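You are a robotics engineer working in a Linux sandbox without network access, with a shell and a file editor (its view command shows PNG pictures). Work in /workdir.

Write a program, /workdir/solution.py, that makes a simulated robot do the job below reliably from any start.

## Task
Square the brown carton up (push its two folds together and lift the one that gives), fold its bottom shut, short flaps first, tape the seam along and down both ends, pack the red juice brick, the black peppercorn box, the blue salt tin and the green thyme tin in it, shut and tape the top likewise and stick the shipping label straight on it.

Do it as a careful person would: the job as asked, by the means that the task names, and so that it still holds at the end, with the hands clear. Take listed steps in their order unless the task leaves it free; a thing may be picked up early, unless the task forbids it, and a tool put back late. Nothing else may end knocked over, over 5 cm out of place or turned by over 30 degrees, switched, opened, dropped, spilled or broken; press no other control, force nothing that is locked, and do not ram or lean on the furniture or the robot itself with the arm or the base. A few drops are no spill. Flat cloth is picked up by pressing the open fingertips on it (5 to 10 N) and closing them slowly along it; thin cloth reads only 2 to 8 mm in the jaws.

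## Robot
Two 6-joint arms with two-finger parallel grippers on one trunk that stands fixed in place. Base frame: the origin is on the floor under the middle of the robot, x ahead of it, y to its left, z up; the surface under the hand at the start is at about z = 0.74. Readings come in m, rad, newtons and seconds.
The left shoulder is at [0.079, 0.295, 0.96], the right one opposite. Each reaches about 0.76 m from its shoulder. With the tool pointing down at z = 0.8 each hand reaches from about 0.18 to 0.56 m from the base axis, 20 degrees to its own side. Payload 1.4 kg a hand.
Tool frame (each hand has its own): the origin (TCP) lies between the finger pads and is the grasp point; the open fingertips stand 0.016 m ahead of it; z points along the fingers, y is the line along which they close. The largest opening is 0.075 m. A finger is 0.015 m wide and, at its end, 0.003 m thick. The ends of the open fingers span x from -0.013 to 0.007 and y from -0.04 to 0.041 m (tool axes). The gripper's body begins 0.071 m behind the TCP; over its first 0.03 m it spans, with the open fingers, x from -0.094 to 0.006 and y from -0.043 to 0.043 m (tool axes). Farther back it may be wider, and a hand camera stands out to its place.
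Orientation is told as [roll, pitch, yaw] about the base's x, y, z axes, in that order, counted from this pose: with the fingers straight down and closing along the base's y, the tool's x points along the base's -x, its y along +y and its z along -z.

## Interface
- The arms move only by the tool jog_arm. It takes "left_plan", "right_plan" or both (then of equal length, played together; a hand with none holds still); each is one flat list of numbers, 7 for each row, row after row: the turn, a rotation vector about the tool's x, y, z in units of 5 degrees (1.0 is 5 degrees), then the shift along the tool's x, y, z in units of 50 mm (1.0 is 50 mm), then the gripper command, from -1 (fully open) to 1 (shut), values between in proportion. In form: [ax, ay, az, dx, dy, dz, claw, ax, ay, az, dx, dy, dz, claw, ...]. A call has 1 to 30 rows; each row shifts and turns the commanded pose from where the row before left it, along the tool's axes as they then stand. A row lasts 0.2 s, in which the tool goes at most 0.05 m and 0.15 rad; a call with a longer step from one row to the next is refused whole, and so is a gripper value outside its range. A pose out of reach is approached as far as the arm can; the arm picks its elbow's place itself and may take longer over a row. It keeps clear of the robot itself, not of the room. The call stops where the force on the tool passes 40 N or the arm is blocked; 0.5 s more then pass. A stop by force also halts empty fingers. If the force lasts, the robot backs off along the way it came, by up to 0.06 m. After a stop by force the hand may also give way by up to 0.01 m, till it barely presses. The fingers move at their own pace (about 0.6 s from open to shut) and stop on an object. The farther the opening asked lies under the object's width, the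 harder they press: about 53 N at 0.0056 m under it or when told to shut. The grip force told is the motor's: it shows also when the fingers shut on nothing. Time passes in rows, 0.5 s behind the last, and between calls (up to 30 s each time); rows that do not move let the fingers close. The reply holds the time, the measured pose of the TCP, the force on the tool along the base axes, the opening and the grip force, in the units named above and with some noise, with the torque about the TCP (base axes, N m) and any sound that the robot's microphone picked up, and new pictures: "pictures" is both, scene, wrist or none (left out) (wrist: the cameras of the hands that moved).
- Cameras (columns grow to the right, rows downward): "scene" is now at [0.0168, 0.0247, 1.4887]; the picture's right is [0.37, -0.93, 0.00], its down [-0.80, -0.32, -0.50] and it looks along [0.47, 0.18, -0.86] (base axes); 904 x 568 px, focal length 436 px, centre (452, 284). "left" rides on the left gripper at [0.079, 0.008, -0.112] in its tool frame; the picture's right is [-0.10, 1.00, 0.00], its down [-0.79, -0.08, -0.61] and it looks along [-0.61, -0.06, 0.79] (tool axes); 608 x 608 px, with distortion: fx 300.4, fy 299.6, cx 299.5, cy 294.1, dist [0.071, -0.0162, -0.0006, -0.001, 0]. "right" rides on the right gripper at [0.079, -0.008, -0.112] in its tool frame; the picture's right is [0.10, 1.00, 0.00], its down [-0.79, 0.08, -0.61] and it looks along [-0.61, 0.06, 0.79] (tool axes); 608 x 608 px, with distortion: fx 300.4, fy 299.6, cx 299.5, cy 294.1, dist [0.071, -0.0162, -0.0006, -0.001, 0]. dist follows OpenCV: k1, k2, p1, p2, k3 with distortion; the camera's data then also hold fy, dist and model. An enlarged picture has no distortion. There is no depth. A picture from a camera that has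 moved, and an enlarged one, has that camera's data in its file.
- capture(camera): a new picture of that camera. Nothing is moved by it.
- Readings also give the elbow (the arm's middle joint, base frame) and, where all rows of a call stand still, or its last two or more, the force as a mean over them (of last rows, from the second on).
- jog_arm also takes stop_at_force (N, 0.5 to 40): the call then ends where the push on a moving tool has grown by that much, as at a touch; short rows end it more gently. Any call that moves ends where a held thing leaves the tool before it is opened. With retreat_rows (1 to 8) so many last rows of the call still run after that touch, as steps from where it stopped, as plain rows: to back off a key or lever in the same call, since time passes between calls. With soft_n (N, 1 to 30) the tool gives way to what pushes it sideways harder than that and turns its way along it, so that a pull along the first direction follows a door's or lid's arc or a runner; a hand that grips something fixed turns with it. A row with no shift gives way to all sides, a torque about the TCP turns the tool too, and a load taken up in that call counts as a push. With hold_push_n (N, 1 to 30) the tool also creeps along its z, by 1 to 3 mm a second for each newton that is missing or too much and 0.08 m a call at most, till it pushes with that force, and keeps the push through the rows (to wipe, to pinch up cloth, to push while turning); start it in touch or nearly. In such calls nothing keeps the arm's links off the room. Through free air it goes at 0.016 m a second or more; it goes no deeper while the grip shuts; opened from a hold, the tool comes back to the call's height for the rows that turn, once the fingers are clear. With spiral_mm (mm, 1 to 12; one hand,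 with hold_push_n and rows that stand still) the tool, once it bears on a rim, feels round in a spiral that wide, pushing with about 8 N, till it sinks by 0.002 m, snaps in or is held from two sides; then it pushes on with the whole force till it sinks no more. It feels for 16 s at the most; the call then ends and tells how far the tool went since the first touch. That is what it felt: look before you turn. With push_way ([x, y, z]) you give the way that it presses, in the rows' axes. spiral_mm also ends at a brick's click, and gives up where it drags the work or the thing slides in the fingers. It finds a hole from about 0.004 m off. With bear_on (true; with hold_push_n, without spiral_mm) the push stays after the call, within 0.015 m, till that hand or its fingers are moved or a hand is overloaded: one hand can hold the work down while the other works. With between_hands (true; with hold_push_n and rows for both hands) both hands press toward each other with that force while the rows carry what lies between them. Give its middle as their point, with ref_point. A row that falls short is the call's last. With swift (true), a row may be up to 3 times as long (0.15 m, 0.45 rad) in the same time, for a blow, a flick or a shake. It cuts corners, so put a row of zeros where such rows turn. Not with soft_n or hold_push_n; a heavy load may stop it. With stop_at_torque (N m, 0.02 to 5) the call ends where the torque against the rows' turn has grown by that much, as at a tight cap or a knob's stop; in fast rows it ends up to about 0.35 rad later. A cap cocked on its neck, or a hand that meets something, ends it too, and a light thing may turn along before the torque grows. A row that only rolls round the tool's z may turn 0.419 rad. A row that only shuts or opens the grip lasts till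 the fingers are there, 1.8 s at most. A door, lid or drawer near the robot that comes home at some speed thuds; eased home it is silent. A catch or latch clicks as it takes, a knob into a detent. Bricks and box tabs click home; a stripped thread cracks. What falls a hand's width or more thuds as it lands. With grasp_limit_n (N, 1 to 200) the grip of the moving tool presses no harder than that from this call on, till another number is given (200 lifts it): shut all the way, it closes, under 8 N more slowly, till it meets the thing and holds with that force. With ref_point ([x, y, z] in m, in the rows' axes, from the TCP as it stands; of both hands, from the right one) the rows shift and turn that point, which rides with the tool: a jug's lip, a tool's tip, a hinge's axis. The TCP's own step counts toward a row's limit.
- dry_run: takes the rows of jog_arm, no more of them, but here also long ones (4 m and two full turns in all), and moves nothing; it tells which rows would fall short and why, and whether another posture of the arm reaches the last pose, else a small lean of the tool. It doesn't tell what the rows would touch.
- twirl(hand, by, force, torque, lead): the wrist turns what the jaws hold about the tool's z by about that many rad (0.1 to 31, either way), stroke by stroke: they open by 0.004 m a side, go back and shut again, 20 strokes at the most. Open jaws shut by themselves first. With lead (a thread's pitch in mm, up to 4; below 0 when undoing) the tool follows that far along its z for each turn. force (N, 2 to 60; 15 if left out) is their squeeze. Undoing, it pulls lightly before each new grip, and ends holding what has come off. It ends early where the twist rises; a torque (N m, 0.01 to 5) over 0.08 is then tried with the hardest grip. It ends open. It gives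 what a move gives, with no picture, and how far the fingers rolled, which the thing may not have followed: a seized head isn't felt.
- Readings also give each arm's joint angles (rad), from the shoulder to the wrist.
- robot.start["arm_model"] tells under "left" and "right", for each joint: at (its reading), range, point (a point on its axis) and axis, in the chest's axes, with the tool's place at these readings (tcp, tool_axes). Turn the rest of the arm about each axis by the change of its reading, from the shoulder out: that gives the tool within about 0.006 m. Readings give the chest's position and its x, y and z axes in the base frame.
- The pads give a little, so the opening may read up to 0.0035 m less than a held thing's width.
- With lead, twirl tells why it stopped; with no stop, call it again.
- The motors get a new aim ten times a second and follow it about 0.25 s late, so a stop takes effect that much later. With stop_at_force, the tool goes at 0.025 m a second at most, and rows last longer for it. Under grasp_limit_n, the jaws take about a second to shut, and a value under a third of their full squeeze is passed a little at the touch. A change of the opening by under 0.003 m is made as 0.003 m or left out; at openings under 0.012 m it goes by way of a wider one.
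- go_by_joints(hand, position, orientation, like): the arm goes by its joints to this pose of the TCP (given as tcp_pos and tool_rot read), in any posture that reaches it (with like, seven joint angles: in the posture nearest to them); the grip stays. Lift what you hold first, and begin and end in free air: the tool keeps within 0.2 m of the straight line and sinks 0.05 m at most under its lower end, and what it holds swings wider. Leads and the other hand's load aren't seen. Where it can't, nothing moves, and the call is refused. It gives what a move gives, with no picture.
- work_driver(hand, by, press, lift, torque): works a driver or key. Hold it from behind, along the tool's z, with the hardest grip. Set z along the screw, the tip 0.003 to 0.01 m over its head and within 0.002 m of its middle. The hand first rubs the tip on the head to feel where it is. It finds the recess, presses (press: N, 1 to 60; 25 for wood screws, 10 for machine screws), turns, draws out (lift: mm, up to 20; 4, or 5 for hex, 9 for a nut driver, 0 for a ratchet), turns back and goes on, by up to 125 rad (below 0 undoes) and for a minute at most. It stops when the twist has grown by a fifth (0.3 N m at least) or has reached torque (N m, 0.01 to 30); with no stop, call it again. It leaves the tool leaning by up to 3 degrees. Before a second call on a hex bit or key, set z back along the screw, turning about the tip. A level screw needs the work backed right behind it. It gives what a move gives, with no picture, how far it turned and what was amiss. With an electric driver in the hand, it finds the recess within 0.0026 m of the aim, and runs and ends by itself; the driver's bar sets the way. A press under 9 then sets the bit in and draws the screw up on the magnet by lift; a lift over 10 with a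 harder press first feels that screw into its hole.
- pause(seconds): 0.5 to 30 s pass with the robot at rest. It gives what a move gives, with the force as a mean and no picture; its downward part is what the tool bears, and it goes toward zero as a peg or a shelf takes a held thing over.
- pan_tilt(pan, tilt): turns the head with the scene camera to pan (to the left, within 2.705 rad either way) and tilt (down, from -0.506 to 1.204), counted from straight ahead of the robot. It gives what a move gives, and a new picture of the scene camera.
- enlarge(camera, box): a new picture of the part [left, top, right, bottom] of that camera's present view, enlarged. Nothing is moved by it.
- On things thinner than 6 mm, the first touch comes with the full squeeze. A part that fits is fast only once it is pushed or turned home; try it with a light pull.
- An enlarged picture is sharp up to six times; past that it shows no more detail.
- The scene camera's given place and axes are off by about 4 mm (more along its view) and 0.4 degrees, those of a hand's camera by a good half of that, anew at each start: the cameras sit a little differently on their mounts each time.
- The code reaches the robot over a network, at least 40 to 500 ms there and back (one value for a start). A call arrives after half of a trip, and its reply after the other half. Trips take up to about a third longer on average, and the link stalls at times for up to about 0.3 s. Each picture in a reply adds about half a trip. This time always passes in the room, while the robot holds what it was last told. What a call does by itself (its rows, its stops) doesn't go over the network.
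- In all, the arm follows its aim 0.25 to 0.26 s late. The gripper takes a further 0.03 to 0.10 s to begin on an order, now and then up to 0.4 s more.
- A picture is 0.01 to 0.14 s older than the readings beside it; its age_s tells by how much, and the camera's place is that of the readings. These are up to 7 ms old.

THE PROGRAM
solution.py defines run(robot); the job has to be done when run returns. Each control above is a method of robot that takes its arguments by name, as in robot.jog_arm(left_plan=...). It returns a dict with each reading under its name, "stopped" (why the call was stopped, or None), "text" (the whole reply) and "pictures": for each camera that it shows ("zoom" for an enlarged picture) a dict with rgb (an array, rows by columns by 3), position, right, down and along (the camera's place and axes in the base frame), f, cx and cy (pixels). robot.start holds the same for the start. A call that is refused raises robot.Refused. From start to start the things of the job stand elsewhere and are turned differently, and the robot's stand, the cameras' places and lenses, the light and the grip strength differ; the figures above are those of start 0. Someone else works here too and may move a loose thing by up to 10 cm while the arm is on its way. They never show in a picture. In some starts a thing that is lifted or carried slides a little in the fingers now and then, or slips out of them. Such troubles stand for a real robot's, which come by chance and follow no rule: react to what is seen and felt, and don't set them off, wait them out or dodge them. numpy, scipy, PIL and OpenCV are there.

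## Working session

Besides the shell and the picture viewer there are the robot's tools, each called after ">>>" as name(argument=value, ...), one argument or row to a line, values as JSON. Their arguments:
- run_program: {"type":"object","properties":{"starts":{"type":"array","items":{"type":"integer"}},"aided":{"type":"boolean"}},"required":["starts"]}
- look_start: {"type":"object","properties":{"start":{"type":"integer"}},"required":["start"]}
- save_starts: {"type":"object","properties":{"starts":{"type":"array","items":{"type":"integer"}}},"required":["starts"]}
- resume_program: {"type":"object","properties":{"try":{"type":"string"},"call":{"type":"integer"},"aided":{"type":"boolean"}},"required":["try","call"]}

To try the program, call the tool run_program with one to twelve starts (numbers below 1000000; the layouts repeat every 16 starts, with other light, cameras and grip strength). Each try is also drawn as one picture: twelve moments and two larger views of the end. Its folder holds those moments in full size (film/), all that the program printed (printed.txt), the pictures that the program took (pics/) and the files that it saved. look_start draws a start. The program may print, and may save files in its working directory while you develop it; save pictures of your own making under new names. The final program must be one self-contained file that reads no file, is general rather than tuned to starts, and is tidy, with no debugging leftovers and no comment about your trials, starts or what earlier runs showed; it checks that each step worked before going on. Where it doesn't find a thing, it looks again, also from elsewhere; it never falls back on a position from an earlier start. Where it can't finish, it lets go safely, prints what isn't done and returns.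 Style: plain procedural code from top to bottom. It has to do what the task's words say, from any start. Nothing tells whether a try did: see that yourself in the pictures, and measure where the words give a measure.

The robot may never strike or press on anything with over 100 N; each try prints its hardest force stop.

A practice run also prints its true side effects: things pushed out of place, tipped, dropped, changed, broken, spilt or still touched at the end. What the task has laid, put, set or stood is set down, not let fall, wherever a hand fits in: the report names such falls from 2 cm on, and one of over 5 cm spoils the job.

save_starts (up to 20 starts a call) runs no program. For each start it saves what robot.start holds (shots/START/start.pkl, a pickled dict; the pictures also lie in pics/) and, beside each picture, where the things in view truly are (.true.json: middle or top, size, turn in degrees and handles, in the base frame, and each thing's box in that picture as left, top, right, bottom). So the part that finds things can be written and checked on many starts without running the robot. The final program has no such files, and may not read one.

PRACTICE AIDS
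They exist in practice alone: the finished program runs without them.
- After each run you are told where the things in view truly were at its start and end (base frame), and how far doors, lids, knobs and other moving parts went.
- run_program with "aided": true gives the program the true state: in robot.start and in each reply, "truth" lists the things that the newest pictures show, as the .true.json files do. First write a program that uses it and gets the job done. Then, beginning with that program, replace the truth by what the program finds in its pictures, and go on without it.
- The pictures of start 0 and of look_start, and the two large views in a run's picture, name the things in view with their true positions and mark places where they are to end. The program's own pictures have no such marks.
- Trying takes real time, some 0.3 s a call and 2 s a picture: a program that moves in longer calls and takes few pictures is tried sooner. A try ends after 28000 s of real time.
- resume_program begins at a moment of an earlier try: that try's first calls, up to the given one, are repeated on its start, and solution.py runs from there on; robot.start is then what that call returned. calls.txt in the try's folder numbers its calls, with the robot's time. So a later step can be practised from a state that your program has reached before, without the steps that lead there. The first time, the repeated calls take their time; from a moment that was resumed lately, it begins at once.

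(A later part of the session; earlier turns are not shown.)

```bash
cd /workdir; cat src/d_square.py
```

```text
# ---- measuring the carton; its frame K is in its middle, with x toward the left wall and z toward the top
def carton_state(): return S['K'], S['skew'], S['flaps']
def set_carton(K, skew, flaps):
    S.update(K=K, skew=skew, flaps=np.array(flaps, float)); S['things']['carton'] = panels(*carton_state())
def stages(states):
    """The carton's boards, each with a frame for every one of these states."""
    return [(np.array([b[0] for b in same]), same[0][1]) for same in zip(*[panels(*state) for state in states])]
def resting(K, skew, flaps):
    """The carton's frame, moved up or down till its lowest corner is on the table."""
    return shifted(K, (TABLE - min(at(T, CORNERS * half)[:, 2].min() for T, half in panels(K, skew, flaps))) * Z)
def sheet():
    """The frame of the lying carton's front wall."""
    K = S['K']
    return place(*at(K, V(np.cos(S['skew']), -np.sin(S['skew']), 0) * WIDTH / 2)[:2], heading(K[:3, 2]))
def fit_carton(pic, K, skew, flaps, give_skew, give_flaps):
    """The carton's state near this one that best fits the picture, and the share of its outline that does."""
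    def state(x):
        a, T = skew + x[3], slid(K, x)
        if abs(K[2, 1]) > 0.7: T[2, 3] = TABLE + BOARD + np.sin(a) * WIDTH / 2
        return T, a, flaps + x[4:].reshape(2, 4)
    spread = np.r_[0.02, 0.02, 10 * D, give_skew * D, np.broadcast_to(give_flaps, (2, 4)).ravel() * D]
    fits = [fit_outline([pic], 'brown', lambda x: solids(panels(*state(x))), V(0, 0, 0, s * give_skew * D, *[0] * 8), spread, (48, 32, 16, 8, 5), part=0.6) for s in (0, -1, 1)[:1 + 2 * (give_skew > 2)]]
    x, share = max(fits, key=lambda f: f[1])
    return state(x), share
def measure(skew=1, flaps=1, hands=HANDS):
    """Look at the carton, and fit its place, its skew and its flaps, these within about so many degrees of what is expected or of what was before the last step."""
    park(*hands); guesses = [carton_state()] + S.pop('before', []); pic = close_up(S['K'][:3, 3], 0.22)
    fits = [fit_carton(pic, *guess, skew, flaps) for guess in guesses]; state, share = fits[np.argmax([f[1] - 0.04 * k for k, f in enumerate(fits)])]
    P('  shares', np.round([f[1] for f in fits], 2))  # dev
    wide = close_up(S['K'][:3, 3], 0.4) if share < 0.7 else None
    for K, *shape in guesses if share < 0.7 else []:
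        bodies = solids(panels(np.eye(4), *shape))
        K = max((refine([wide], 'brown', bodies, slid(K, x), 0.035) for x in itertools.product(V(0, -0.07, 0.07), V(0, -0.07, 0.07), V(0, -25, 25) * D)), key=lambda f: f[1])[0]
        pic = close_up(K[:3, 3], 0.22); state, share = max((state, share), fit_carton(pic, K, *shape, skew, flaps), key=lambda f: f[1])
    if share > 0.45: set_carton(*state)
    report('measured %.2f' % share, pic)  # dev
    if hands == HANDS: watch()
    return share > 0.6
def let_go():
    """Take the force off the empty hands, open them a little, and draw them back the way that has most room."""
    hands = [hand for hand in HANDS if S['held'][hand] is None]
    for hand in hands: attempt(play, {hand: [joints(hand)]}, 0.1, {hand: max(S['width'][hand], min(opening(hand) + 0.012, 0.075))}, grasp_limit_n=200)
    for hand in hands:
        T = pose(hand)
        if gap(hand, joints(hand), skip=['arm']) > 0.04: continue
        options = ways(lambda back, up: [shifted(T, d * unit(up * Z - back * T[:3, 2])) for d in (0.03, 0.06)], (1, 0.3), (0, 0.5, 1))
        attempt(go, hand, *pick(hand, np.eye(4), options, 0.005)[0])
    for hand in HANDS:
        if S['taken'][hand]: attempt(put_back, hand)
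def attempt(step, *arguments, **named):
    """Do a step; gives what kept it from its end, if anything did."""
    try: step(*arguments, **named)
    except Failed as error:
        P('TROUBLE', error)  # dev
        return str(error)
def persist(step, done, tries=3, strict=False):
    """Do a step till the check after it holds."""
    for _ in range(tries):
        P('STEP', step.__name__, S['n'], round(S['last']['t']))  # dev
        before = carton_state(); trouble = attempt(step); S['before'] = [before]
        if trouble: let_go()
        good = done(); S.pop('before', None)
        if good and not (trouble and strict): return
    raise Failed(trouble or 'the check after it failed')
def best(*rated):
    """The ways among these that all can be gone."""
    if min(r[1] for r in rated) < -0.7: raise Failed('the hands cannot reach that')
    return rated
# ---- squaring the carton up
def sheet_room(C):
    """The room round the flat carton in this frame, which has to stay on the table."""
    return min(clearance([(C @ SHEET[0], SHEET[1])]), inside(at(C, SHEET[0][:3, 3])) - 0.05)
def sheet_path(C, goal):
    """Frames on the flat carton's way to a goal: straight, or with its turn made at a spot that has room for it."""
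    a, b = C @ SHEET[0], goal @ SHEET[0]; need = min(sheet_room(C), 0.012) - 0.002
    def path(spot):
        stops = [a, b] if spot is None else [a, frame(a[:3, :3], spot), frame(b[:3, :3], spot), b]
        count = lambda u, v: int(max(norm(u[:3, 3] - v[:3, 3]) / 0.02, norm(logm(u[:3, :3].T @ v[:3, :3])) / 0.1)) + 2
        return [C] + [between(u, v, t) @ inv(SHEET[0]) for u, v in zip(stops, stops[1:]) for t in np.linspace(0, 1, count(u, v))[1:]]
    spots = spread_over(a, V(0.24, 0.24), 0.03); prices = norm(spots - a[:3, 3]) + norm(spots - b[:3, 3])
    spot, rating = search(lambda p: (1 + (sheet_room(T) - need) / 0.01 for T in path(p)[::-1]), [None, *spots], np.r_[0, prices])
    return path(spot), rating
def dragging_ways(path):
    """For each hand, the best way for its open fingertips to ride on the flat carton through these frames."""
    frames = np.array([path[0], *path, path[-1]]); heights = [0.05] + [0.011] * len(path) + [0.05]; other = None
    spots = [V(x, y, 0) for x in (-0.09, 0, 0.09) for y in (0.065, -0.03, -0.12, -0.21)]; left = lambda p: at(path[len(path) // 2], p)[1]
    for hand in ('right', 'left'):
        spots = sorted(spots, key=left, reverse=hand == 'left'); turn = -heading(frames[len(path) // 2][:3, 0]) / D
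        options = ways(lambda p, lean, toward: [tool(lean, turn + toward, 180, *p[:2], z) for z in heights], spots[:6], (0, 14), (40,) if hand == 'right' else (-40,))
        W, rating = pick(hand, frames, options, 0.015, width=0.05, touch=['table'], skip=['carton'] + ['arm'] * (other is None), other=other)
        other = ik(hand, W[::2])[0]
        yield W, rating
def drag(path):
    """Drag the flat carton along this path under both hands' fingertips, as far as they can follow it."""
    count, rating = search(lambda n: (r for _, r in dragging_ways(path[:n])), range(len(path), 1, -1), np.linspace(0, 1, len(path) - 1))
    riders = {hand: W for hand, (W, rating) in zip(('right', 'left'), best(*dragging_ways(path[:count])))}
    for hand, W in riders.items(): travel(hand, W[0], 0.05)
    for hand, W in riders.items(): servo(hand, shifted(W[1], 0.012 * Z))
    play({hand: bear(hand, W[1], -6 * Z) for hand, W in riders.items()}, 0.05)
    play({hand: bear(hand, W[2:-1], -6 * Z + 2.5 * unit(np.diff(W[1:-1, :3, 3], axis=0) + 1e-6)) for hand, W in riders.items()}, 0.05)
    loc(path[count - 1], 'dragged')  # dev
    play({hand: bear(hand, W[-2:]) for hand, W in riders.items()}, 0.08)
    set_carton(lying(path[count - 1], S['skew']), S['skew'], S['flaps'])
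def pinch(half, side, slant, along, flip):
    """A pose in a flap's frame with the jaws near its corner, slanted from along the hinge toward the hinge."""
    z = V(-side * np.cos(slant * D), -np.sin(slant * D), 0)
    return frame(axes(z, np.cross(z, Z) * flip), V(side * (half - 0.018 - along), FLAP / 2 - 0.018, 0) + 0.012 * z)
def grab_flap(hand):
    jaws(hand, 0)
    if not 0.001 < opening(hand) < 0.006: raise Failed('the flap is not in the hand')
def turned(flaps, end, angles):
    flaps = flaps.copy()
    for i, a in angles.items(): flaps[end, i] = a
    return flaps
def raised(C, skew, angle=88):
    """The lying carton's state with these degrees of skew, and the back bottom flap raised by so many."""
    return lying(C, skew * D), skew * D, turned(S['flaps'], 0, {2: -angle * D})
def back_flap(*state): return panels(*raised(*state))[6][0]
def flap_edge(angle): return V(0.003 - HEIGHT / 2 - FLAP * np.cos(angle * D), -0.2, 0.006 + FLAP * np.sin(angle * D))
def from_below(R, p): return frame(R, p + np.sign(R[2, 1]) * R[:, 1] * 0.02)
def opening_ways(C):
    """The right hand's way under the back flap and over with it, and the left hand's onto the back wall, onto the front flap, and to the left fold."""
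    flaps = [back_flap(np.eye(4), *state) for state in ((2, 42), (2, 65), (2,), (30,), (60,), (85,), (105,), (122,), (138,), (88, 45))]
    def way(flip, toward, slant, lean):
        R = aim_axes(lean * D, toward * D, (toward + 90 * flip) * D); grip = pinch(0, -1, slant, 0.032, flip) @ offset(0, 0, -0.005)
        return [from_below(R, p) for p in (V(-0.145, -0.2, 0.04), V(-0.145, -0.2, 0), flap_edge(42))] + [F @ grip for F in flaps] + [flaps[-1] @ grip @ offset(0, 0, -0.045)]
    W, rating = pick('right', C, ways(way, (1, -1), (0, 12, 24, 36, -12), (90, 78, 102, 66, 114, 126), (48, 54, 42)), 0.015, width=0.04, touch=['table'], skip=['arm', 'carton']); Q = ik('right', W)[0]
    yield W, rating
    presses = ways(lambda y, lean, toward, camera: [tool(lean, toward, camera, -0.015, y, z) for z in (0.05, 0.011)], (-0.1, -0.085, -0.07), (12, 20, 26), (-60, -30, -90), (180, 135, -135, 90, -90))
    yield pick('left', C, presses, 0.02, width=0.04, touch=['table'], skip=['carton'], other=Q[:4])
    pins = ways(lambda x, y, lean, toward, camera: [tool(lean, toward, camera, x, y, 0.004) @ offset(0, 0, -back) for back in (0.09, 0, 0, 0, 0, 0, 0, 0.09)], (-0.098, -0.108), (-0.07, -0.064), (48, 54, 42), (0, -12, -24, 12), (90, -90))
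    yield pick('left', C, pins, 0.008, width=0, touch=['table', 'carton'], other=Q[5:10], carton=stages([raised(C, skew) for skew in (2, 2, 15, 30, 45, 75, 102, 58)]))
    stops = ways(lambda lean, toward, camera, x: [tool(lean, toward, camera, x, 0.114 + y, z) for y, z in ((0.03, 0.07), (0, 0), (0.05, 0.08))], (45, 50, 40), (-90, -75, -60, -45), (-90, -120, 180), (-0.03, 0, -0.06))
    yield pick('left', C, stops, 0.008, width=0, touch=['table', 'carton'], other=Q[7:10], carton=stages([raised(C, skew) for skew in (58, 102, 102)]))
def opening_rating(C):
    yield min(sheet_room(C), inside(at(C, [(-0.14, -0.2, 0), (-0.11, -0.07, 0), (-0.06, 0.115, 0)]))) / 0.015
    yield from (clearance(panels(*raised(C, skew))) / 0.015 for skew in (138, 90))
    yield from (r for _, r in opening_ways(C))
def opening_spots():
    """The frames that the flat carton may be opened in, and their prices."""
    C = sheet(); spots = [C] + [place(*p) for p in itertools.product(np.arange(0.42, 0.57, 0.02), np.arange(-0.13, 0.13, 0.025), np.arange(-32, 33, 8) * D)]
    return spots, np.array([0] + [0.3 + norm((T - C)[:3, 3]) + 0.1 * norm(T[:3, 0] - C[:3, 0]) for T in spots[1:]])
def place_sheet():
    """Bring the lying carton to where both hands can work on it."""
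    goal, rating = make_room(opening_rating, *opening_spots())
    P('  opening spot', np.round(goal[:2, 3], 3), round(heading(goal[:3, 0]) / D), round(rating, 2))  # dev
    for moves in range(4):
        if min(opening_rating(sheet())) > min(rating, 0.8) - 0.3 - 0.2 * moves: return
        if S['raised']: move_carton(lying(goal, S['skew']), 0)
        else: drag(sheet_path(sheet(), goal)[0])
        measure()
def raise_flap(C, above, low, grip, up, down):
    """Hold the flat carton down, lift the back flap by its edge, and pinch it; gives the frame in which the carton then lies."""
    travel('left', up, 0.04); servo('left', shifted(down, 0.012 * Z)); push('left', down, -14 * Z); anchor = tip('left')
    def slip(): return (tip('left') - anchor) * V(1, 1, 0)
    def spot(*p): return from_below(low[:3, :3], at(C, *p) + slip())
    travel('right', above, 0.04); servo('right', shifted(low, 0.015 * Z)); go('right', shifted(low, -0.004 * Z), speed=0.05)
    go('right', spot(-0.135, -0.2, -0.001), spot(-0.118, -0.2, -0.001), speed=0.025); push('right', pose('right'), 3 * C[:3, 0])
    error = (C[:3, :3].T @ (tip('right') - spot(flap_edge(0))[:3, 3]) + V(0.003, 0, 0.003)) * V(1, 0, 1)
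    loc(C, 'edge'); P('  error', np.round(error, 4))  # dev
    for angle in (8, 18, 30, 42, 30):
        servo('right', spot(flap_edge(angle) + error), limit=10)
        loc(C, 'flap')  # dev
    moved = slip() + C[:3, 0] * error[0]; servo('right', shifted(grip, moved), limit=6); grab_flap('right')
    C = shifted(C, moved); set_carton(*raised(C, 2, 42)); lift_off('left', shifted(down, slip()))
    return C
def lead(C, grip, skew, force, way):
    """Take the pinched back wall to this skew with this force, and with more of it along this way while it lags."""
    T = back_flap(C, skew) @ grip; A = C[:3, :3]
    for more in (0, 2, 4, 6, 8):
        push('right', T, A @ (force + more * way), 0.08)
        loc(C, 'lead %d %d' % (skew, more))  # dev
        if dot(T[:3, 3] - tip('right'), A @ along_arc(skew)) < 0.01: return
    raise Failed('the walls do not give')
def along_arc(skew): return V(0, np.sin(skew * D), np.cos(skew * D))
def lift_wall(C, grip, skew, near, pin):
    """Pin the front flap on the table, and lift the back wall, so that the walls part; gives the frame in which the carton then lies."""
    travel('left', near, 0); go('left', shifted(pin, 0.012 * Z)); servo('left', shifted(pin, 0.008 * Z), limit=5); push('left', pin, -16 * Z); anchor = tip('left')
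    loc(C, 'pinned')  # dev
    for angle in [a for a in (15, 30, 45, 60, 75, 90, 102) if a > skew]:
        play({'left': bear('left', pin, -16 * Z - 4 * np.sin(angle * D) * C[:3, 1]), 'right': bear('right', back_flap(C, angle - 8) @ grip, 4 * C[:3, :3] @ along_arc(angle))}, 0.08)
        lead(shifted(C, (tip('left') - anchor) * V(1, 1, 0)), grip, angle, 5 * along_arc(angle), along_arc(angle))
    moved = (tip('left') - anchor) * V(1, 1, 0); C = shifted(C, moved); pin = shifted(pin, moved)
    play({'left': bear('left', [pin] * 3, -14 * Z), 'right': bear('right', [back_flap(C, angle) @ grip for angle in (88, 73, 58)])}, 0.08); set_carton(*raised(C, 58))
    loc(C, 'back')  # dev
    push('left', pin, 0 * Z); go('left', shifted(pin, 0.01 * Z), shifted(near, moved))
    return C
def push_folds(C, grip, above, stop, away):
    """Push the upper fold toward the lower one, against the left hand, and press it on over so far that the walls spring back to square."""
    A = C[:3, :3]; travel('left', above, 0); servo('left', shifted(stop, 0.015 * Z)); push('left', stop, A @ V(0, -1, -5)); C = shifted(C, 0.006 * A[:, 1])
    for angle, force in ((72, 4), (88, 6), (102, 8)):
        way = unit(0.085 * Y - (back_flap(np.eye(4), angle) @ grip)[:3, 3] * V(0, 1, 1)); push('left', stop, A @ V(0, -0.5 * force, -5)); lead(C, grip, angle, force * way, way)
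    play({'left': bear('left', stop, -A[:, 1]), 'right': bear('right', back_flap(C, 106) @ grip, A @ V(0, 2.2, -12))}, 0.08); go('left', shifted(stop, A @ V(0, 0.015, 0.015)), away)
    for angle in (116, 127, S['over']): lead(C, grip, angle, V(0, 1, -9), -Z)
    play({'right': bear('right', [back_flap(C, angle) @ grip for angle in (122, 105, 88)], np.outer((-5, -3, -2), Z))}, 0.08)
    push('right', [back_flap(C, 86, angle) @ grip for angle in (66, 45)], -2 * Z); jaws('right', 0.03); go('right', back_flap(C, 86, 45) @ grip @ offset(0, 0, -0.045))
    set_carton(*raised(C, 86, 45))
def open_carton():
    """Pinch the back flap and turn it upright; lift the back wall by it, and push the two folds together."""
    place_sheet(); C = start = sheet(); skew = S['skew'] / D; W, presses, pins, stops = [way for way, _ in best(*opening_ways(C))]; grip = inv(back_flap(C, 2, 42)) @ W[3]
    if S['raised']:
        T = back_flap(C, skew, 42) @ grip; travel('right', T @ offset(0, 0, -0.045), 0.055); go('right', T, speed=0.06); servo('right', T, limit=4); grab_flap('right')
    else: C = raise_flap(C, *W[:2], W[3], *presses); travel('left', shifted(pins[0], 0.1 * C[:3, 1] + 0.05 * Z), 0)
    loc(C, 'pinched')  # dev
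    for angle in (58, 74, 88):
        T = back_flap(C, skew, angle) @ grip; push('right', T, -6 * Z, point=at(inv(T), at(C, 0, -0.2 + WIDTH * (1 - np.cos(skew * D)), 0)))
        loc(C, 'turn')  # dev
    S['raised'] = True; C = shifted(C, (tip('right') - T[:3, 3]) * V(1, 1, 0)); set_carton(*raised(C, skew))
    if skew < 50: C = lift_wall(C, grip, skew, *(C @ inv(start) @ pins[:2]))
    push_folds(C, grip, *(C @ inv(start) @ stops))
def squared():
    """Whether the carton is square; if it is nearly so, the walls are to be bent farther."""
    guesses = [raised(sheet(), skew, 45 * S['raised']) for skew in (86, 55, 25, 2)]; set_carton(*min(guesses, key=lambda guess: abs(guess[1] - S['skew']))); S['before'] = guesses
    seen = measure(10, some_flaps(0, [2], 10)); short = 88 - S['skew'] / D
    if short < 20: S['over'] = min(S['over'] + short, 150)
    return seen and -14 < short < 8
def some_flaps(end, which, degrees): return turned(np.ones((2, 4)), end, dict.fromkeys(which, degrees))
def square_up():
    S['raised'], S['over'] = False, 138; measure(); persist(open_carton, squared, 4)
```

```bash
cd /workdir; cat src/b_see.py src/c_find.py
```

```text
# ---- pictures
CYLINDER = np.array([level(a * D) + z * Z for a in range(0, 360, 20) for z in (-1, 1)])
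HUES = {'white': V(0, 0, 0.2), 'grey': V(-0.9, 0, 1.2), 'red': V(0.18, -0.24, 0), 'green': V(-0.16, 0.38, -0.32), 'blue': V(-0.36, 0, 0.28)}
def solids(boxes, form=CORNERS): return [(T, form * half) for T, half in boxes]
def camera_frame(p): return frame(Rotation.from_matrix(np.column_stack([p['right'], p['down'], p['along']])).as_matrix(), p['position'])
def picture(p):
    """A picture freed of distortion, with its camera's frame and matrix."""
    M = np.array([[p['f'], 0, p['cx']], [0, p.get('fy', p['f']), p['cy']], [0, 0, 1]]); rgb = np.asarray(p['rgb'], np.uint8)
    if 'dist' in p: rgb = cv2.undistort(rgb, M, np.array(p['dist'], float))
    return {'rgb': rgb.astype(np.float32), 'T': camera_frame(p), 'M': M, 'hidden': np.zeros(rgb.shape[:2], np.uint8)}
def pixel(pic, P, T=None):
    p = at(inv(pic['T'] if T is None else T), P) @ pic['M'].T
    return p[..., :2] / np.maximum(p[..., 2:], 1e-3)
def sample(image, uv, border=0):
    uv = np.asarray(np.clip(uv, -1e4, 1e4), np.float32); flat = uv.reshape(len(uv), -1, 2)
    return cv2.remap(image, flat[..., 0], flat[..., 1], cv2.INTER_LINEAR, borderValue=border).reshape(uv.shape[:-1] + image.shape[2:])
def paint(pic, bodies):
    """The mask of what these convex bodies cover."""
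    mask = np.zeros(pic['hidden'].shape, np.uint8)
    for T, points in bodies:
        P = at(T, points); P = P[at(inv(pic['T']), P)[:, 2] > 0.01]
        if len(P): cv2.fillConvexPoly(mask, cv2.convexHull(np.clip(pixel(pic, P) * 8, -1e5, 1e5).astype(np.int32)), 1, shift=3)
    return mask
def hide(pic, P, r):
    """Mark what these balls hide."""
    for c, radius in zip(at(inv(pic['T']), P), r):
        if c[2] < 0.3 * norm(c) or norm(c) < 1.05 * radius: continue
        rim = (c + CYLINDER[::2, :2] @ axes(c, Y)[:, :2].T * radius / np.sqrt(1 - radius ** 2 / dot(c, c))) @ pic['M'].T
        if rim[:, 2].min() > 0.002: cv2.fillConvexPoly(pic['hidden'], (rim[:, :2] / rim[:, 2:]).astype(np.int32), 1)
def view(camera, p):
    """A picture with its camera's corrected place, and what the robot itself hides in it."""
    pic = picture(p); pic['told'] = pic['T']
    if camera == 'scene': pic['T'] = pic['T'] @ nudge(S['head'])
    else:
        pic['q'] = joints(camera); pic['T'] = pose(camera) @ inv(reading(camera)) @ pic['T'] @ nudge(S['fix'][camera][18:])
        pic['hidden'][max(0, int(p['cy'] + 0.42 * p['f'])):] = 1
    for hand in HANDS:
        P, r = balls(hand, joints(hand), opening(hand)); n = 24 if hand == camera else None
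        hide(pic, P[:n], r[:n] + (0.003 if hand == camera else 0.008))
        if hand != camera: hide(pic, BASE[hand] + np.outer((-0.04, 0.02, 0.08), Z), [0.055] * 3)
    for T, half in S['things']['plate']: pic['hidden'] |= paint(pic, [(T, GRID * (half + 0.004) + z * half * Z) for z in (-1, 1)])
    pic['hidden'][:5] = pic['hidden'][-5:] = pic['hidden'][:, :5] = pic['hidden'][:, -5:] = 1
    return pic
def look(camera): return view(camera, call('capture', camera=camera)['pictures'][camera])
def turn_head(pan, tilt=1.0):
    pic = view('scene', call('pan_tilt', pan=pan, tilt=tilt)['pictures']['scene']); S['eye'] = {k: pic[k] for k in ('T', 'M')}
    return pic
def close_up(point, half):
    """A picture from the head, enlarged to this many metres round the point."""
    size = V(*S['size']); r = half * S['eye']['M'][0, 0] / norm(point - S['eye']['T'][:3, 3])
    if (np.abs(pixel(S['eye'], point) - size / 2) + r > size / 2).any(): turn_head(heading(point))
    r = size * min(r / size[1], 0.5)
    u = np.clip(pixel(S['eye'], point), r, size - r)
    return view('scene', call('enlarge', camera='scene', box=[int(a) for a in np.r_[u - r, u + r]])['pictures']['zoom'])
def tone(pic, name):
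    """How strongly each pixel shows this colour; the print on the items is filled in."""
    if name not in pic:
        c = cv2.GaussianBlur(pic['rgb'], (0, 0), 0.8) + 10; size = int(0.006 * pic['M'][0, 0] / (pic['T'][2, 3] - TABLE)) * 2 + 1
        image = np.float32(-0.2 * np.log(c.max(-1)) if name == 'black' else c @ V(1, 0, -1) / c.sum(-1) if name == 'brown' else np.log(c) @ HUES[name])
        pic[name] = image if name in ('brown', 'white', 'grey') else cv2.morphologyEx(image, cv2.MORPH_CLOSE, cv2.getStructuringElement(cv2.MORPH_ELLIPSE, (size, size)))
    return pic[name]
def outline(pic, bodies, step=4):
    """Points on the bodies' common outline: whose they are, where on it, the outward direction in the picture, and their pixels."""
    whose, local, normal, uv = [], [], [], []
    for k, (T, points) in enumerate(bodies):
        c = pixel(pic, at(T, points)); ring = cv2.convexHull(c.astype(np.float32), returnPoints=False)[:, 0]
        for i, j in zip(ring, np.roll(ring, -1)):
            n = min(int(norm(c[j] - c[i]) / step + 0.5), 150)
            if not n: continue
            p = points[i] + (points[j] - points[i]) * ((np.arange(n) + 0.5) / n)[:, None]
            whose += [k] * n; local.append(p); uv.append(pixel(pic, at(T, p))); normal += [unit((c[j] - c[i])[::-1] * (1, -1))] * n
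    if not whose: return np.zeros(0, int), np.zeros((0, 3)), np.zeros((0, 2)), np.zeros((0, 2))
    whose, local, normal, uv = np.array(whose), np.vstack(local), np.array(normal), np.vstack(uv)
    mask = paint(pic, bodies).astype(np.float32)
    free = (sample(mask, uv + 2 * normal) + sample(mask, uv + 6 * normal) < 0.3) & (sample(mask, uv - 4 * normal) > 0.5)
    return whose[free], local[free], normal[free], uv[free]
def edges(pic, image, uv, normal, reach):
    """Where, along each normal, the image steps down; by how much; and whether that line is in plain view."""
    w = max(2, reach // 4); t = np.arange(-reach - w, reach + w + 1.0)
    lines = uv[:, None] + t[:, None] * normal[:, None]
    run = np.cumsum(sample(image, lines), 1)
    fall = (2 * run[:, w:-w] - run[:, :-2 * w] - run[:, 2 * w:]) / w
    i = (fall * np.exp(-0.3 * (t[w:-w] / reach) ** 2))[:, 1:-1].argmax(1) + 1; k = np.arange(len(uv))
    a, b, c = fall[k, i - 1], fall[k, i], fall[k, i + 1]
    off = t[w + i] + 0.5 + np.clip(0.5 * (a - c) / np.minimum(a - 2 * b + c, -1e-6), -1, 1)
    return off, b, sample(pic['hidden'].astype(np.float32), lines, 1).max(1) < 0.5
def solve(misfit, x, spread, scale, times=3):
    """Robust least squares with a pull toward zero; spread is each unknown's likely size."""
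    for _ in range(times):
        r = misfit(x); J = np.column_stack([misfit(x + 1e-3 * s * e) - r for s, e in zip(spread, np.eye(len(x)))]) / 1e-3
        w = 1 / (1 + (r / scale) ** 2) ** 2 / scale ** 2
        x = x - spread * np.linalg.solve(J.T @ (J * w[:, None]) + np.eye(len(x)), J.T @ (w * r) + x / spread)
    return x
def fit_outline(pics, colour, shape, x, spread, reaches, camera=lambda x, pic: pic['T'], part=0.85):
    """Fit the unknowns x so that the outline of the bodies shape(x) lies on the edges of this colour; gives the share of it that does."""
    for reach in reaches:
        seen, strength, bodies, count, whole = [], [], shape(x), 0, 0
        for pic in pics:
            moved = dict(pic, T=camera(x, pic)); whose, local, normal, uv = outline(moved, bodies)
            if not len(uv): continue
            off, fall, clear = edges(pic, tone(pic, colour), uv, normal, reach); ok = clear & (fall > 0.03); count += clear.sum(); whole = max(whole, len(uv))
            seen.append((pic, whose[ok], local[ok], normal[ok], dot(uv[ok], normal[ok]) + off[ok])); strength += list(np.minimum(fall[ok] / 0.07, 1))
        if count < 12: return x, 0
        def misfit(x):
            T = np.array([b[0] for b in shape(x)])
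            return np.concatenate([dot(pixel(pic, (T[k, :3, :3] @ p[..., None])[..., 0] + T[k, :3, 3], camera(x, pic)), n) - goal for pic, k, p, n, goal in seen])
        x = solve(misfit, x, spread, reach / 2.5)
    return x, dot(np.abs(misfit(x)) < reach / 2, strength) / max(count, part * whole)
def slid(T, x):
    """A frame turned about the upright through its origin by x[2], and shifted by x[0] and x[1]."""
    return frame(rz(x[2]) @ T[:3, :3], T[:3, 3] + V(x[0], x[1], 0))
def scan(pics, colour, plates, spots, turns, margin):
    """The few frames, at these spots and turns, in which this colour best steps down across the rims of these plates."""
    rim = GRID[np.abs(GRID).max(1) > 0.99]; rim = np.vstack([rim, rim * np.where(np.abs(rim) < 1, 0.6, 1)])
    inner, outer = [np.vstack([at(T, rim * np.maximum(half + m, half / 4)) for T, half in plates]) for m in (-margin, margin)]
    score, seen = np.zeros((2, len(turns), len(spots)))
    for pic in pics:
        image = np.where(pic['hidden'], np.nan, cv2.GaussianBlur(tone(pic, colour), (0, 0), 1.5)).astype(np.float32)
        for k, turn in enumerate(turns):
            a, b = [sample(image, pixel(pic, spots[:, None] + P @ rz(turn).T), np.nan) for P in (inner, outer)]
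            score[k] += np.nan_to_num(np.clip(a - b, -0.05, 0.3)).sum(1); seen[k] += np.isfinite(a - b).sum(1)
    best = []; score /= np.sqrt(seen + 1)
    for _ in range(3):
        k, i = np.unravel_index(score.argmax(), score.shape); best.append(frame(rz(turns[k]), spots[i])); score[:, norm(spots - spots[i]) < 5 * margin] = -1
    return best
def refine(pics, colour, bodies, T, slack, part=0.85):
    """The frame near T in which the outline of these bodies fits the pictures, and the share of it that does."""
    pixels = max(pic['M'][0, 0] / norm(pic['T'][:3, 3] - T[:3, 3]) for pic in pics); size = max(norm(at(B, points)).max() for B, points in bodies)
    x, share = fit_outline(pics, colour, lambda x: [(slid(T, x) @ B, points) for B, points in bodies], np.zeros(3), V(slack, slack, slack / size) * 2, np.geomspace(max(slack * pixels, 6), max(0.004 * pixels, 4), 4).astype(int), part=part)
    return slid(T, x), share
def spread_over(T, half, step):
    """Points that cover this level rectangle."""
    return at(T, np.array(list(itertools.product(np.arange(-half[0], half[0], step), np.arange(-half[1], half[1], step), [0]))))
# ---- the things, and where they are
LENGTH, WIDTH, HEIGHT, FLAP, BOARD = 0.21, 0.15, 0.106, 0.0755, 0.0035
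LABEL = V(0.114, 0.076)
ITEMS = {'red juice brick': V(0.085, 0.048, 0.036), 'blue salt tin': V(0.052, 0.052, 0.04), 'green thyme tin': V(0.046, 0.046, 0.038), 'black peppercorn box': V(0.068, 0.044, 0.03)}
def offset(*p): return frame(np.eye(3), p)
def panels(K, skew=np.pi / 2, flaps=np.zeros((2, 4))):
    """The carton's boards as boxes: 4 walls (front, left, back, right), their bottom flaps, their top flaps."""
    d = V(-np.cos(skew), np.sin(skew), 0) * WIDTH / 2
    ring = [-X * LENGTH / 2 - d, X * LENGTH / 2 - d, X * LENGTH / 2 + d, -X * LENGTH / 2 + d]
    walls, lids = [], [[], []]
    for i in range(4):
        p, q = ring[i], ring[(i + 1) % 4]; u = unit(q - p); out = V(u[1], -u[0], 0); mid = (p + q + out * BOARD) / 2; h = HEIGHT / 2 - 0.004 * (i % 2)
        walls.append(box(K @ frame(np.transpose([u, Z, out]), mid), norm(q - p), 2 * h, BOARD))
        for end, up in enumerate((-1, 1)):
            c, s = np.cos(flaps[end][i]), np.sin(flaps[end][i]); v = c * up * Z - s * out
            lids[end].append(box(K @ frame(np.transpose([u, v, c * up * out + s * Z]), mid + up * h * Z + v * FLAP / 2), norm(q - p) - 0.006, FLAP, BOARD))
    return walls + lids[0] + lids[1]
def lying(C, skew):
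    """The frame of the carton lying on its front wall. C is that wall's frame: x toward the top flaps, y toward the left fold."""
    R = C[:3, [1, 2, 0]]
    return frame(R, C[:3, 3] + BOARD * Z + R @ V(-np.cos(skew), np.sin(skew), 0) * WIDTH / 2)
TOP = box(offset(0, 0, -0.012), 0.7, 0.95, 0.024)
LEAFLET = box(frame(ry(-60 * D), (0.076, 0, 0.132)), 0.305, 0.42, 0.003)
ROLL, HANDLE = box(offset(0.0345, 0.0075, 0), 0.108, 0.108, 0.048), box(offset(-0.089, -0.017, 0), 0.125, 0.019, 0.028)
SHEET = box(offset(0, -WIDTH / 2, 0.005), HEIGHT + 2 * FLAP, LENGTH + WIDTH, 0.01)
# For each kind: its colour, its height, its plates to scan for, its bodies, the turns to try, its obstacles.
KINDS = {'table': ('grey', 0, [TOP], solids([TOP]), np.arange(-60, 61, 2.5), [box(offset(0, 0, -0.1), 4, 4, 0.2), box(offset(0, 0.625, 0), 4, 0.3, 4), box(offset(0.5, 0, 0), 0.3, 4, 4), box(offset(0, -1.005, 0), 0.7, 1, 0.085)]),
         'leaflet': ('white', 0, [LEAFLET], solids([LEAFLET]), np.arange(-30, 31, 5), [LEAFLET, box(offset(0.14, 0, 0.08), 0.1, 0.42, 0.16)]),
         'label': ('white', 0.075, [box(np.eye(4), *LABEL, 0)], solids([box(np.eye(4), *LABEL, 0.0005)]), np.arange(-60, 61, 8), [box(offset(0.026, 0, -0.0375), 0.118, 0.12, 0.075), box(offset(-0.045, 0, 0), 0.024, 0.1, 0.004)]),
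         'gun': ('brown', 0.029, [ROLL, HANDLE], solids([ROLL], CYLINDER) + solids([HANDLE]), np.arange(0, 360, 6),
                 [box(offset(0.0345, 0.0075, 0), 0.11, 0.11, 0.058), box(offset(0.12, -0.03, 0), 0.07, 0.065, 0.058), box(offset(-0.09, -0.017, 0), 0.13, 0.024, 0.034)]),
         'carton': ('brown', 0, [SHEET], solids(panels(lying(np.eye(4), 2 * D), 2 * D)), np.arange(-90, 90, 4), [SHEET])}
def item_kinds(name):
    """The ways in which an item can rest on the table, the upright one first."""
    colour, size = name.split()[0], ITEMS[name]; round_ = name.endswith('tin')
    for R in (np.eye(3), rx(90 * D), ry(90 * D))[:3 - round_]:
        whole = box(np.eye(4), *np.abs(R @ size)); turns = [0] if round_ and R[2, 2] > 0.5 else np.arange(0, 180, 15)
        yield colour, whole[1][2], [whole], solids([box(frame(R, 0 * Z), *size)], CYLINDER if round_ else CORNERS), np.array(turns), [whole]
def set_thing(name, T, kind=None):
    S['at'][name] = T; S['kind'][name] = kind = kind or S['kind'][name]; S['things'][name] = [(T @ B, half) for B, half in kind[5]]
def slots_show(pics, C):
    """How dark the slots between the flat carton's flaps are, if it lies in this frame."""
    lines = at(C, np.array([[(x * side, LENGTH / 2 - WIDTH + y, 0.012) for y in np.arange(-0.012, 0.0121, 0.001)] for x in np.arange(0.065, 0.12, 0.005) for side in (1, -1)]))
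    light = np.vstack([sample(np.where(pic['hidden'], np.nan, tone(pic, 'white')), pixel(pic, lines), np.nan) for pic in pics])
    return np.nansum(np.median(light, 1) - light.min(1)) / max(np.isfinite(light).all(1).sum(), 1)
def without_others(name, pics):
    """These pictures with the other things hidden that stand up from the table."""
    others = [b for n in S['at'] if n not in (name, 'table') for b in solids(S['things'][n])]
    return [dict(pic, hidden=pic['hidden'] | paint(pic, others)) for pic in pics]
def kinds(name): return list(item_kinds(name)) if name in ITEMS else [KINDS[name]]
def likely(kind, pics, T, half):
    """The few frames in this rectangle where a thing of this kind is most likely to be, and how far off they may be."""
    colour, height, plates, _, turns, _ = kind; margin = np.clip(max(half[1] for _, half in plates) / 8, 0.009, 0.02)
    return scan(pics, colour, plates, spread_over(frame(T[:3, :3], V(*T[:2, 3], TABLE + height)), half, margin), turns * D + heading(T[:3, 0]), margin), margin
def find(name, pics, T, half):
    """Search this rectangle for a thing: its frame, the share of its outline that is seen to fit, and its kind."""
    best = None, 0, None; pics = without_others(name, pics); half_turn = frame(rz(np.pi), -WIDTH * Y)
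    for kind in kinds(name):
        frames, margin = likely(kind, pics, T, half)
        for G, slack in itertools.product(frames + [G @ half_turn for G in frames if name == 'carton'], (1.3 * margin, 2.2 * margin)):
            G, share = refine(pics, kind[0], kind[3], G, slack)
            if share > best[1] + 0.2 * (kind is not best[2]) and (name != 'carton' or slots_show(pics, G) > slots_show(pics, G @ half_turn)): best = G, share, kind
    return best
def views(hand, point, near, far, count=100000):
    """Free postures in which the hand's camera sees this point from between these distances."""
    Q = S['rng'].uniform(LOW + V(0.5, 0.7, 0.6, 0.1, 0.15, 0.1), HIGH - V(0.9, 0.6, 0.3, 0.1, 0.15, 0.1), (count, 6))
    T = fk(hand, Q) @ S['mount'][hand]; v = point - T[:, :3, 3]; d = norm(v); v = unit(v)
    ok = (d > near) & (d < far) & (dot(v, T[:, :3, 2]) > np.cos(26 * D)) & (v[:, 2] < -0.55) & (dot(v, T[:, :3, 1]) < 0.1)
    ok &= np.min([box_gap(S['things']['plate'][0], point - v * d[:, None] * t) for t in np.linspace(0.2, 1, 9)], 0) > 0.03; Q = Q[ok]
    return Q[gap(hand, Q) > 0.05]
def look_at(point):
    """A picture of this point from the nearer hand's camera, clear of the fingers, or none."""
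    hand = min(HANDS, key=lambda hand: norm(point - BASE[hand])); Q = views(hand, point, 0.25, 0.45)
    if not len(Q): return []
    T = fk(hand, Q) @ S['mount'][hand]; v = unit(point - T[:, :3, 3])
    travel(hand, Q[(norm(Q - S['aim'][hand]) * 0.1 + v[:, 2] + 1.5 * dot(v, T[:, :3, 1])).argmin()], 0.075, room=0.04)
    pic = look(hand); park(hand)
    return [pic]
def park(*hands):
    """Bring these hands, or both, out of the head's view of the table."""
    for hand in hands or HANDS:
        Q = np.array([(turn if hand == 'left' else -turn, back, 1.5, 1.25, 0, 0) for turn in (0.3, 0.15, 0, -0.15) for back in (-0.35, -0.55, -0.75)])
        q = Q[np.minimum(gap(hand, Q, skip=['arm']), 0.045).argmax() if 'table' in S['at'] else 7]
        if norm(q - S['aim'][hand]) > 0.05: travel(hand, q)
def looks(pics):
    """These pictures, then pictures with the head turned, then pictures of the table from the hands."""
    yield list(pics) or [look('scene')]
    park(); yield [turn_head(S['pan'] + turn, 1.1) for turn in (0.6, -0.6)] + [turn_head(S['pan'])]
    for x, y in ((-0.15, -0.3), (-0.2, 0.3), (0.1, -0.1), (-0.2, 0), (0.1, 0.3)) * ('table' in S['at']):
        pics = look_at(at(S['at']['table'], x, y, 0))
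        if pics: yield pics
def middle_of(name):
    """The middle of a thing, and how far it reaches from there."""
    P = np.vstack([at(T, points) for T, points in solids(S['things'][name])]); middle = (P.min(0) + P.max(0)) / 2
    return middle, norm(P - middle).max()
SEEN = {'table': 0.45, 'leaflet': 0.35, 'carton': 0.4, 'label': 0.7, 'gun': 0.75}
def hunt(name, pics=()):
    """Search for a thing all over the table; a small one is made sure of in a close-up."""
    T, half = (S['at']['table'], TOP[1]) if name != 'table' and 'table' in S['at'] else (place(0.45, -0.15, 0), V(0.35, 0.4))
    for pics in looks(pics):
        for G in likely(kinds(name)[0], without_others(name, pics), T, half)[0] if name in (*ITEMS, 'gun') and 'q' not in pics[0] else [None]:
            G, share, kind = find(name, pics, T, half) if G is None else find(name, [close_up(G[:3, 3], 0.1 if name in ITEMS else 0.18)], G, V(0.036, 0.036))
            if 'q' in pics[0] and share > 0.3: G, share, kind = find(name, look_at(G[:3, 3]) or pics, G, V(0.08, 0.08))
            P('  hunt', name, round(share, 2))  # dev
            if share > SEEN.get(name, 0.6):
                versus(name, G)  # dev
                return set_thing(name, G, kind)
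    raise Failed('the %s is not to be seen' % name)
def check(name, pics, slack=0.012, part=0.85):
    """Fit a thing near its last place; gives whether it is still there."""
    colour, _, _, bodies, _, _ = S['kind'][name]; T, share = refine(without_others(name, pics), colour, bodies, S['at'][name], slack, part)
    there = share > min(SEEN.get(name, 1), 0.6)
    if there: set_thing(name, T)
    versus(name, T, '%.2f' % share)  # dev
    draw(pics[0], [[(T @ B, p) for B, p in bodies]], 'fit_%03d_%s.jpg' % (S['n'], name.split()[0]))  # dev
    return there
def watch():
    """Look whether the loose things in view are still in their places, and find those that are not."""
    pic = look('scene'); pic['hidden'] |= paint(pic, solids(S['things']['carton']))
    for name in [name for name in S['at'] if name in (*ITEMS, 'gun')]:
        seen = without_others(name, [pic]); colour, _, _, bodies, _, _ = S['kind'][name]; T = S['at'][name]
        if sample(seen[0]['hidden'], pixel(pic, np.vstack([at(T @ B, points) for B, points in bodies])), 1).mean() > 0.25: continue
        G, share = refine(seen, colour, bodies, T, 0.01, 0.5)
        if share < 0.5 or norm((G - T)[:3, 3]) > 0.008:
            P('  watch', name, round(share, 2), np.round((G - T)[:3, 3], 3))  # dev
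            locate(name)
def locate(name):
    """Measure closely where a thing is, and search for it if it is not at its last place."""
    for _ in range(3):
        middle, size = middle_of(name)
        if check(name, [close_up(middle, size + 0.03)]): return
        pics = look_at(middle)
        if pics and check(name, pics, 0.025): return
        hunt(name)
    raise Failed('the %s cannot be made out' % name)
def calibrate_head():
    """Learn how the head's camera sits on its mount, from pictures of the flat carton with the head turned several ways."""
    C = S['at']['carton']; middle = at(C, SHEET[0][:3, 3]); bodies = KINDS['carton'][3]; pics = []
    for turn, tilt in ((0.6, 1.0), (0, 0.75), (-0.6, 1.0), (0, 1.2)):
        turn_head(heading(middle) + turn, tilt); pics.append(close_up(middle, 0.2))
    spread = np.r_[[0.35 * D] * 3, 0.003, 0.003, 0.005, 0.02, 0.02, 0.1]
    x, share = fit_outline(pics, 'brown', lambda x: [(slid(C, x[6:]) @ B, points) for B, points in bodies], np.zeros(9), spread, (24, 12, 6, 4, 4), lambda x, pic: pic['told'] @ nudge(x[:6]))
    if share > 0.5: S['head'] = x[:6]; set_thing('carton', slid(C, x[6:]))
    P('head', round(share, 2), np.round(x[:3] / D, 2), np.round(x[3:6] * 1e3, 1))  # dev
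    turn_head(S['pan'])
    return share > 0.5
ARM_SPREAD = np.r_[V(1, 1, 1, 2.5, 2.5, 2.5) * D, [0.07] * 6, [0.6 * D] * 3, [0.006] * 3, [0.25 * D] * 3, [0.002] * 3]
def calibrate(hand, count=14):
    """Learn where the arm truly stands, from pictures of the flat carton that its camera takes in many postures."""
    C = S['at']['carton']; bodies = [(C @ B, points) for B, points in KINDS['carton'][3]]; mount = S['mount'][hand]
    Q = views(hand, at(C, SHEET[0][:3, 3]), 0.27, 0.42, 300000); stops, pics = list(Q[:1]), []
    while len(stops) < min(count, len(Q)): stops.append(Q[np.min([norm((Q - q) * V(2, 2, 2, 1, 1, 0.7)) for q in stops], 0).argmax()])
    while stops:
        travel(hand, stops.pop(np.argmin([norm(q - S['aim'][hand]) for q in stops])), 0.075, room=0.04); pics.append(look(hand))
    park(hand)
    x, share = fit_outline(pics, 'brown', lambda x: bodies, np.zeros(24), ARM_SPREAD, (40, 40, 24, 12, 6, 4), lambda x, pic: links(hand, pic['q'], x)[0] @ mount @ nudge(x[18:]))
    P('calibrated', hand, len(Q), round(share, 2), np.round(x[:6] / D, 1), np.round(x[6:12], 2), np.round(x[12:15] / D, 1), np.round(x[15:18] * 1e3))  # dev
    if share > 0.5: S['fix'][hand] = x
    return share > 0.5
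def survey():
    """Find the table and all that is on it, and learn the cameras' and the arms' errors."""
    S['pan'] = 0; S['things']['unseen'] = [box(offset(0, 0, TABLE), 3, 3, 0.08)]; park()
    hunt('carton', [turn_head(pan) for pan in (0.5, -0.6, 0)]); S['pan'] = heading(S['at']['carton'][:3, 3]) / 2
    if not any(calibrate_head() or hunt('carton') for _ in range(3)): raise Failed('the head does not agree with its camera')
    pics = [turn_head(S['pan'] + turn) for turn in (0.5, -0.5, 0)]
    for name in ('table', 'leaflet', 'label'): hunt(name, pics)
    for hand in HANDS:
        for attempt in range(3):
            locate('carton'); before = S['at']['carton']; good = calibrate(hand); locate('carton')
            if good and norm((S['at']['carton'] - before)[:3, 3]) < 0.005: break
        else: raise Failed('the %s arm does not agree with its camera' % hand)
    for name in ('gun', *ITEMS): hunt(name)
    del S['things']['unseen']; S['home'] = dict(S['at']); set_carton(lying(S['at']['carton'], 2 * D), 2 * D, np.zeros((2, 4)))
```

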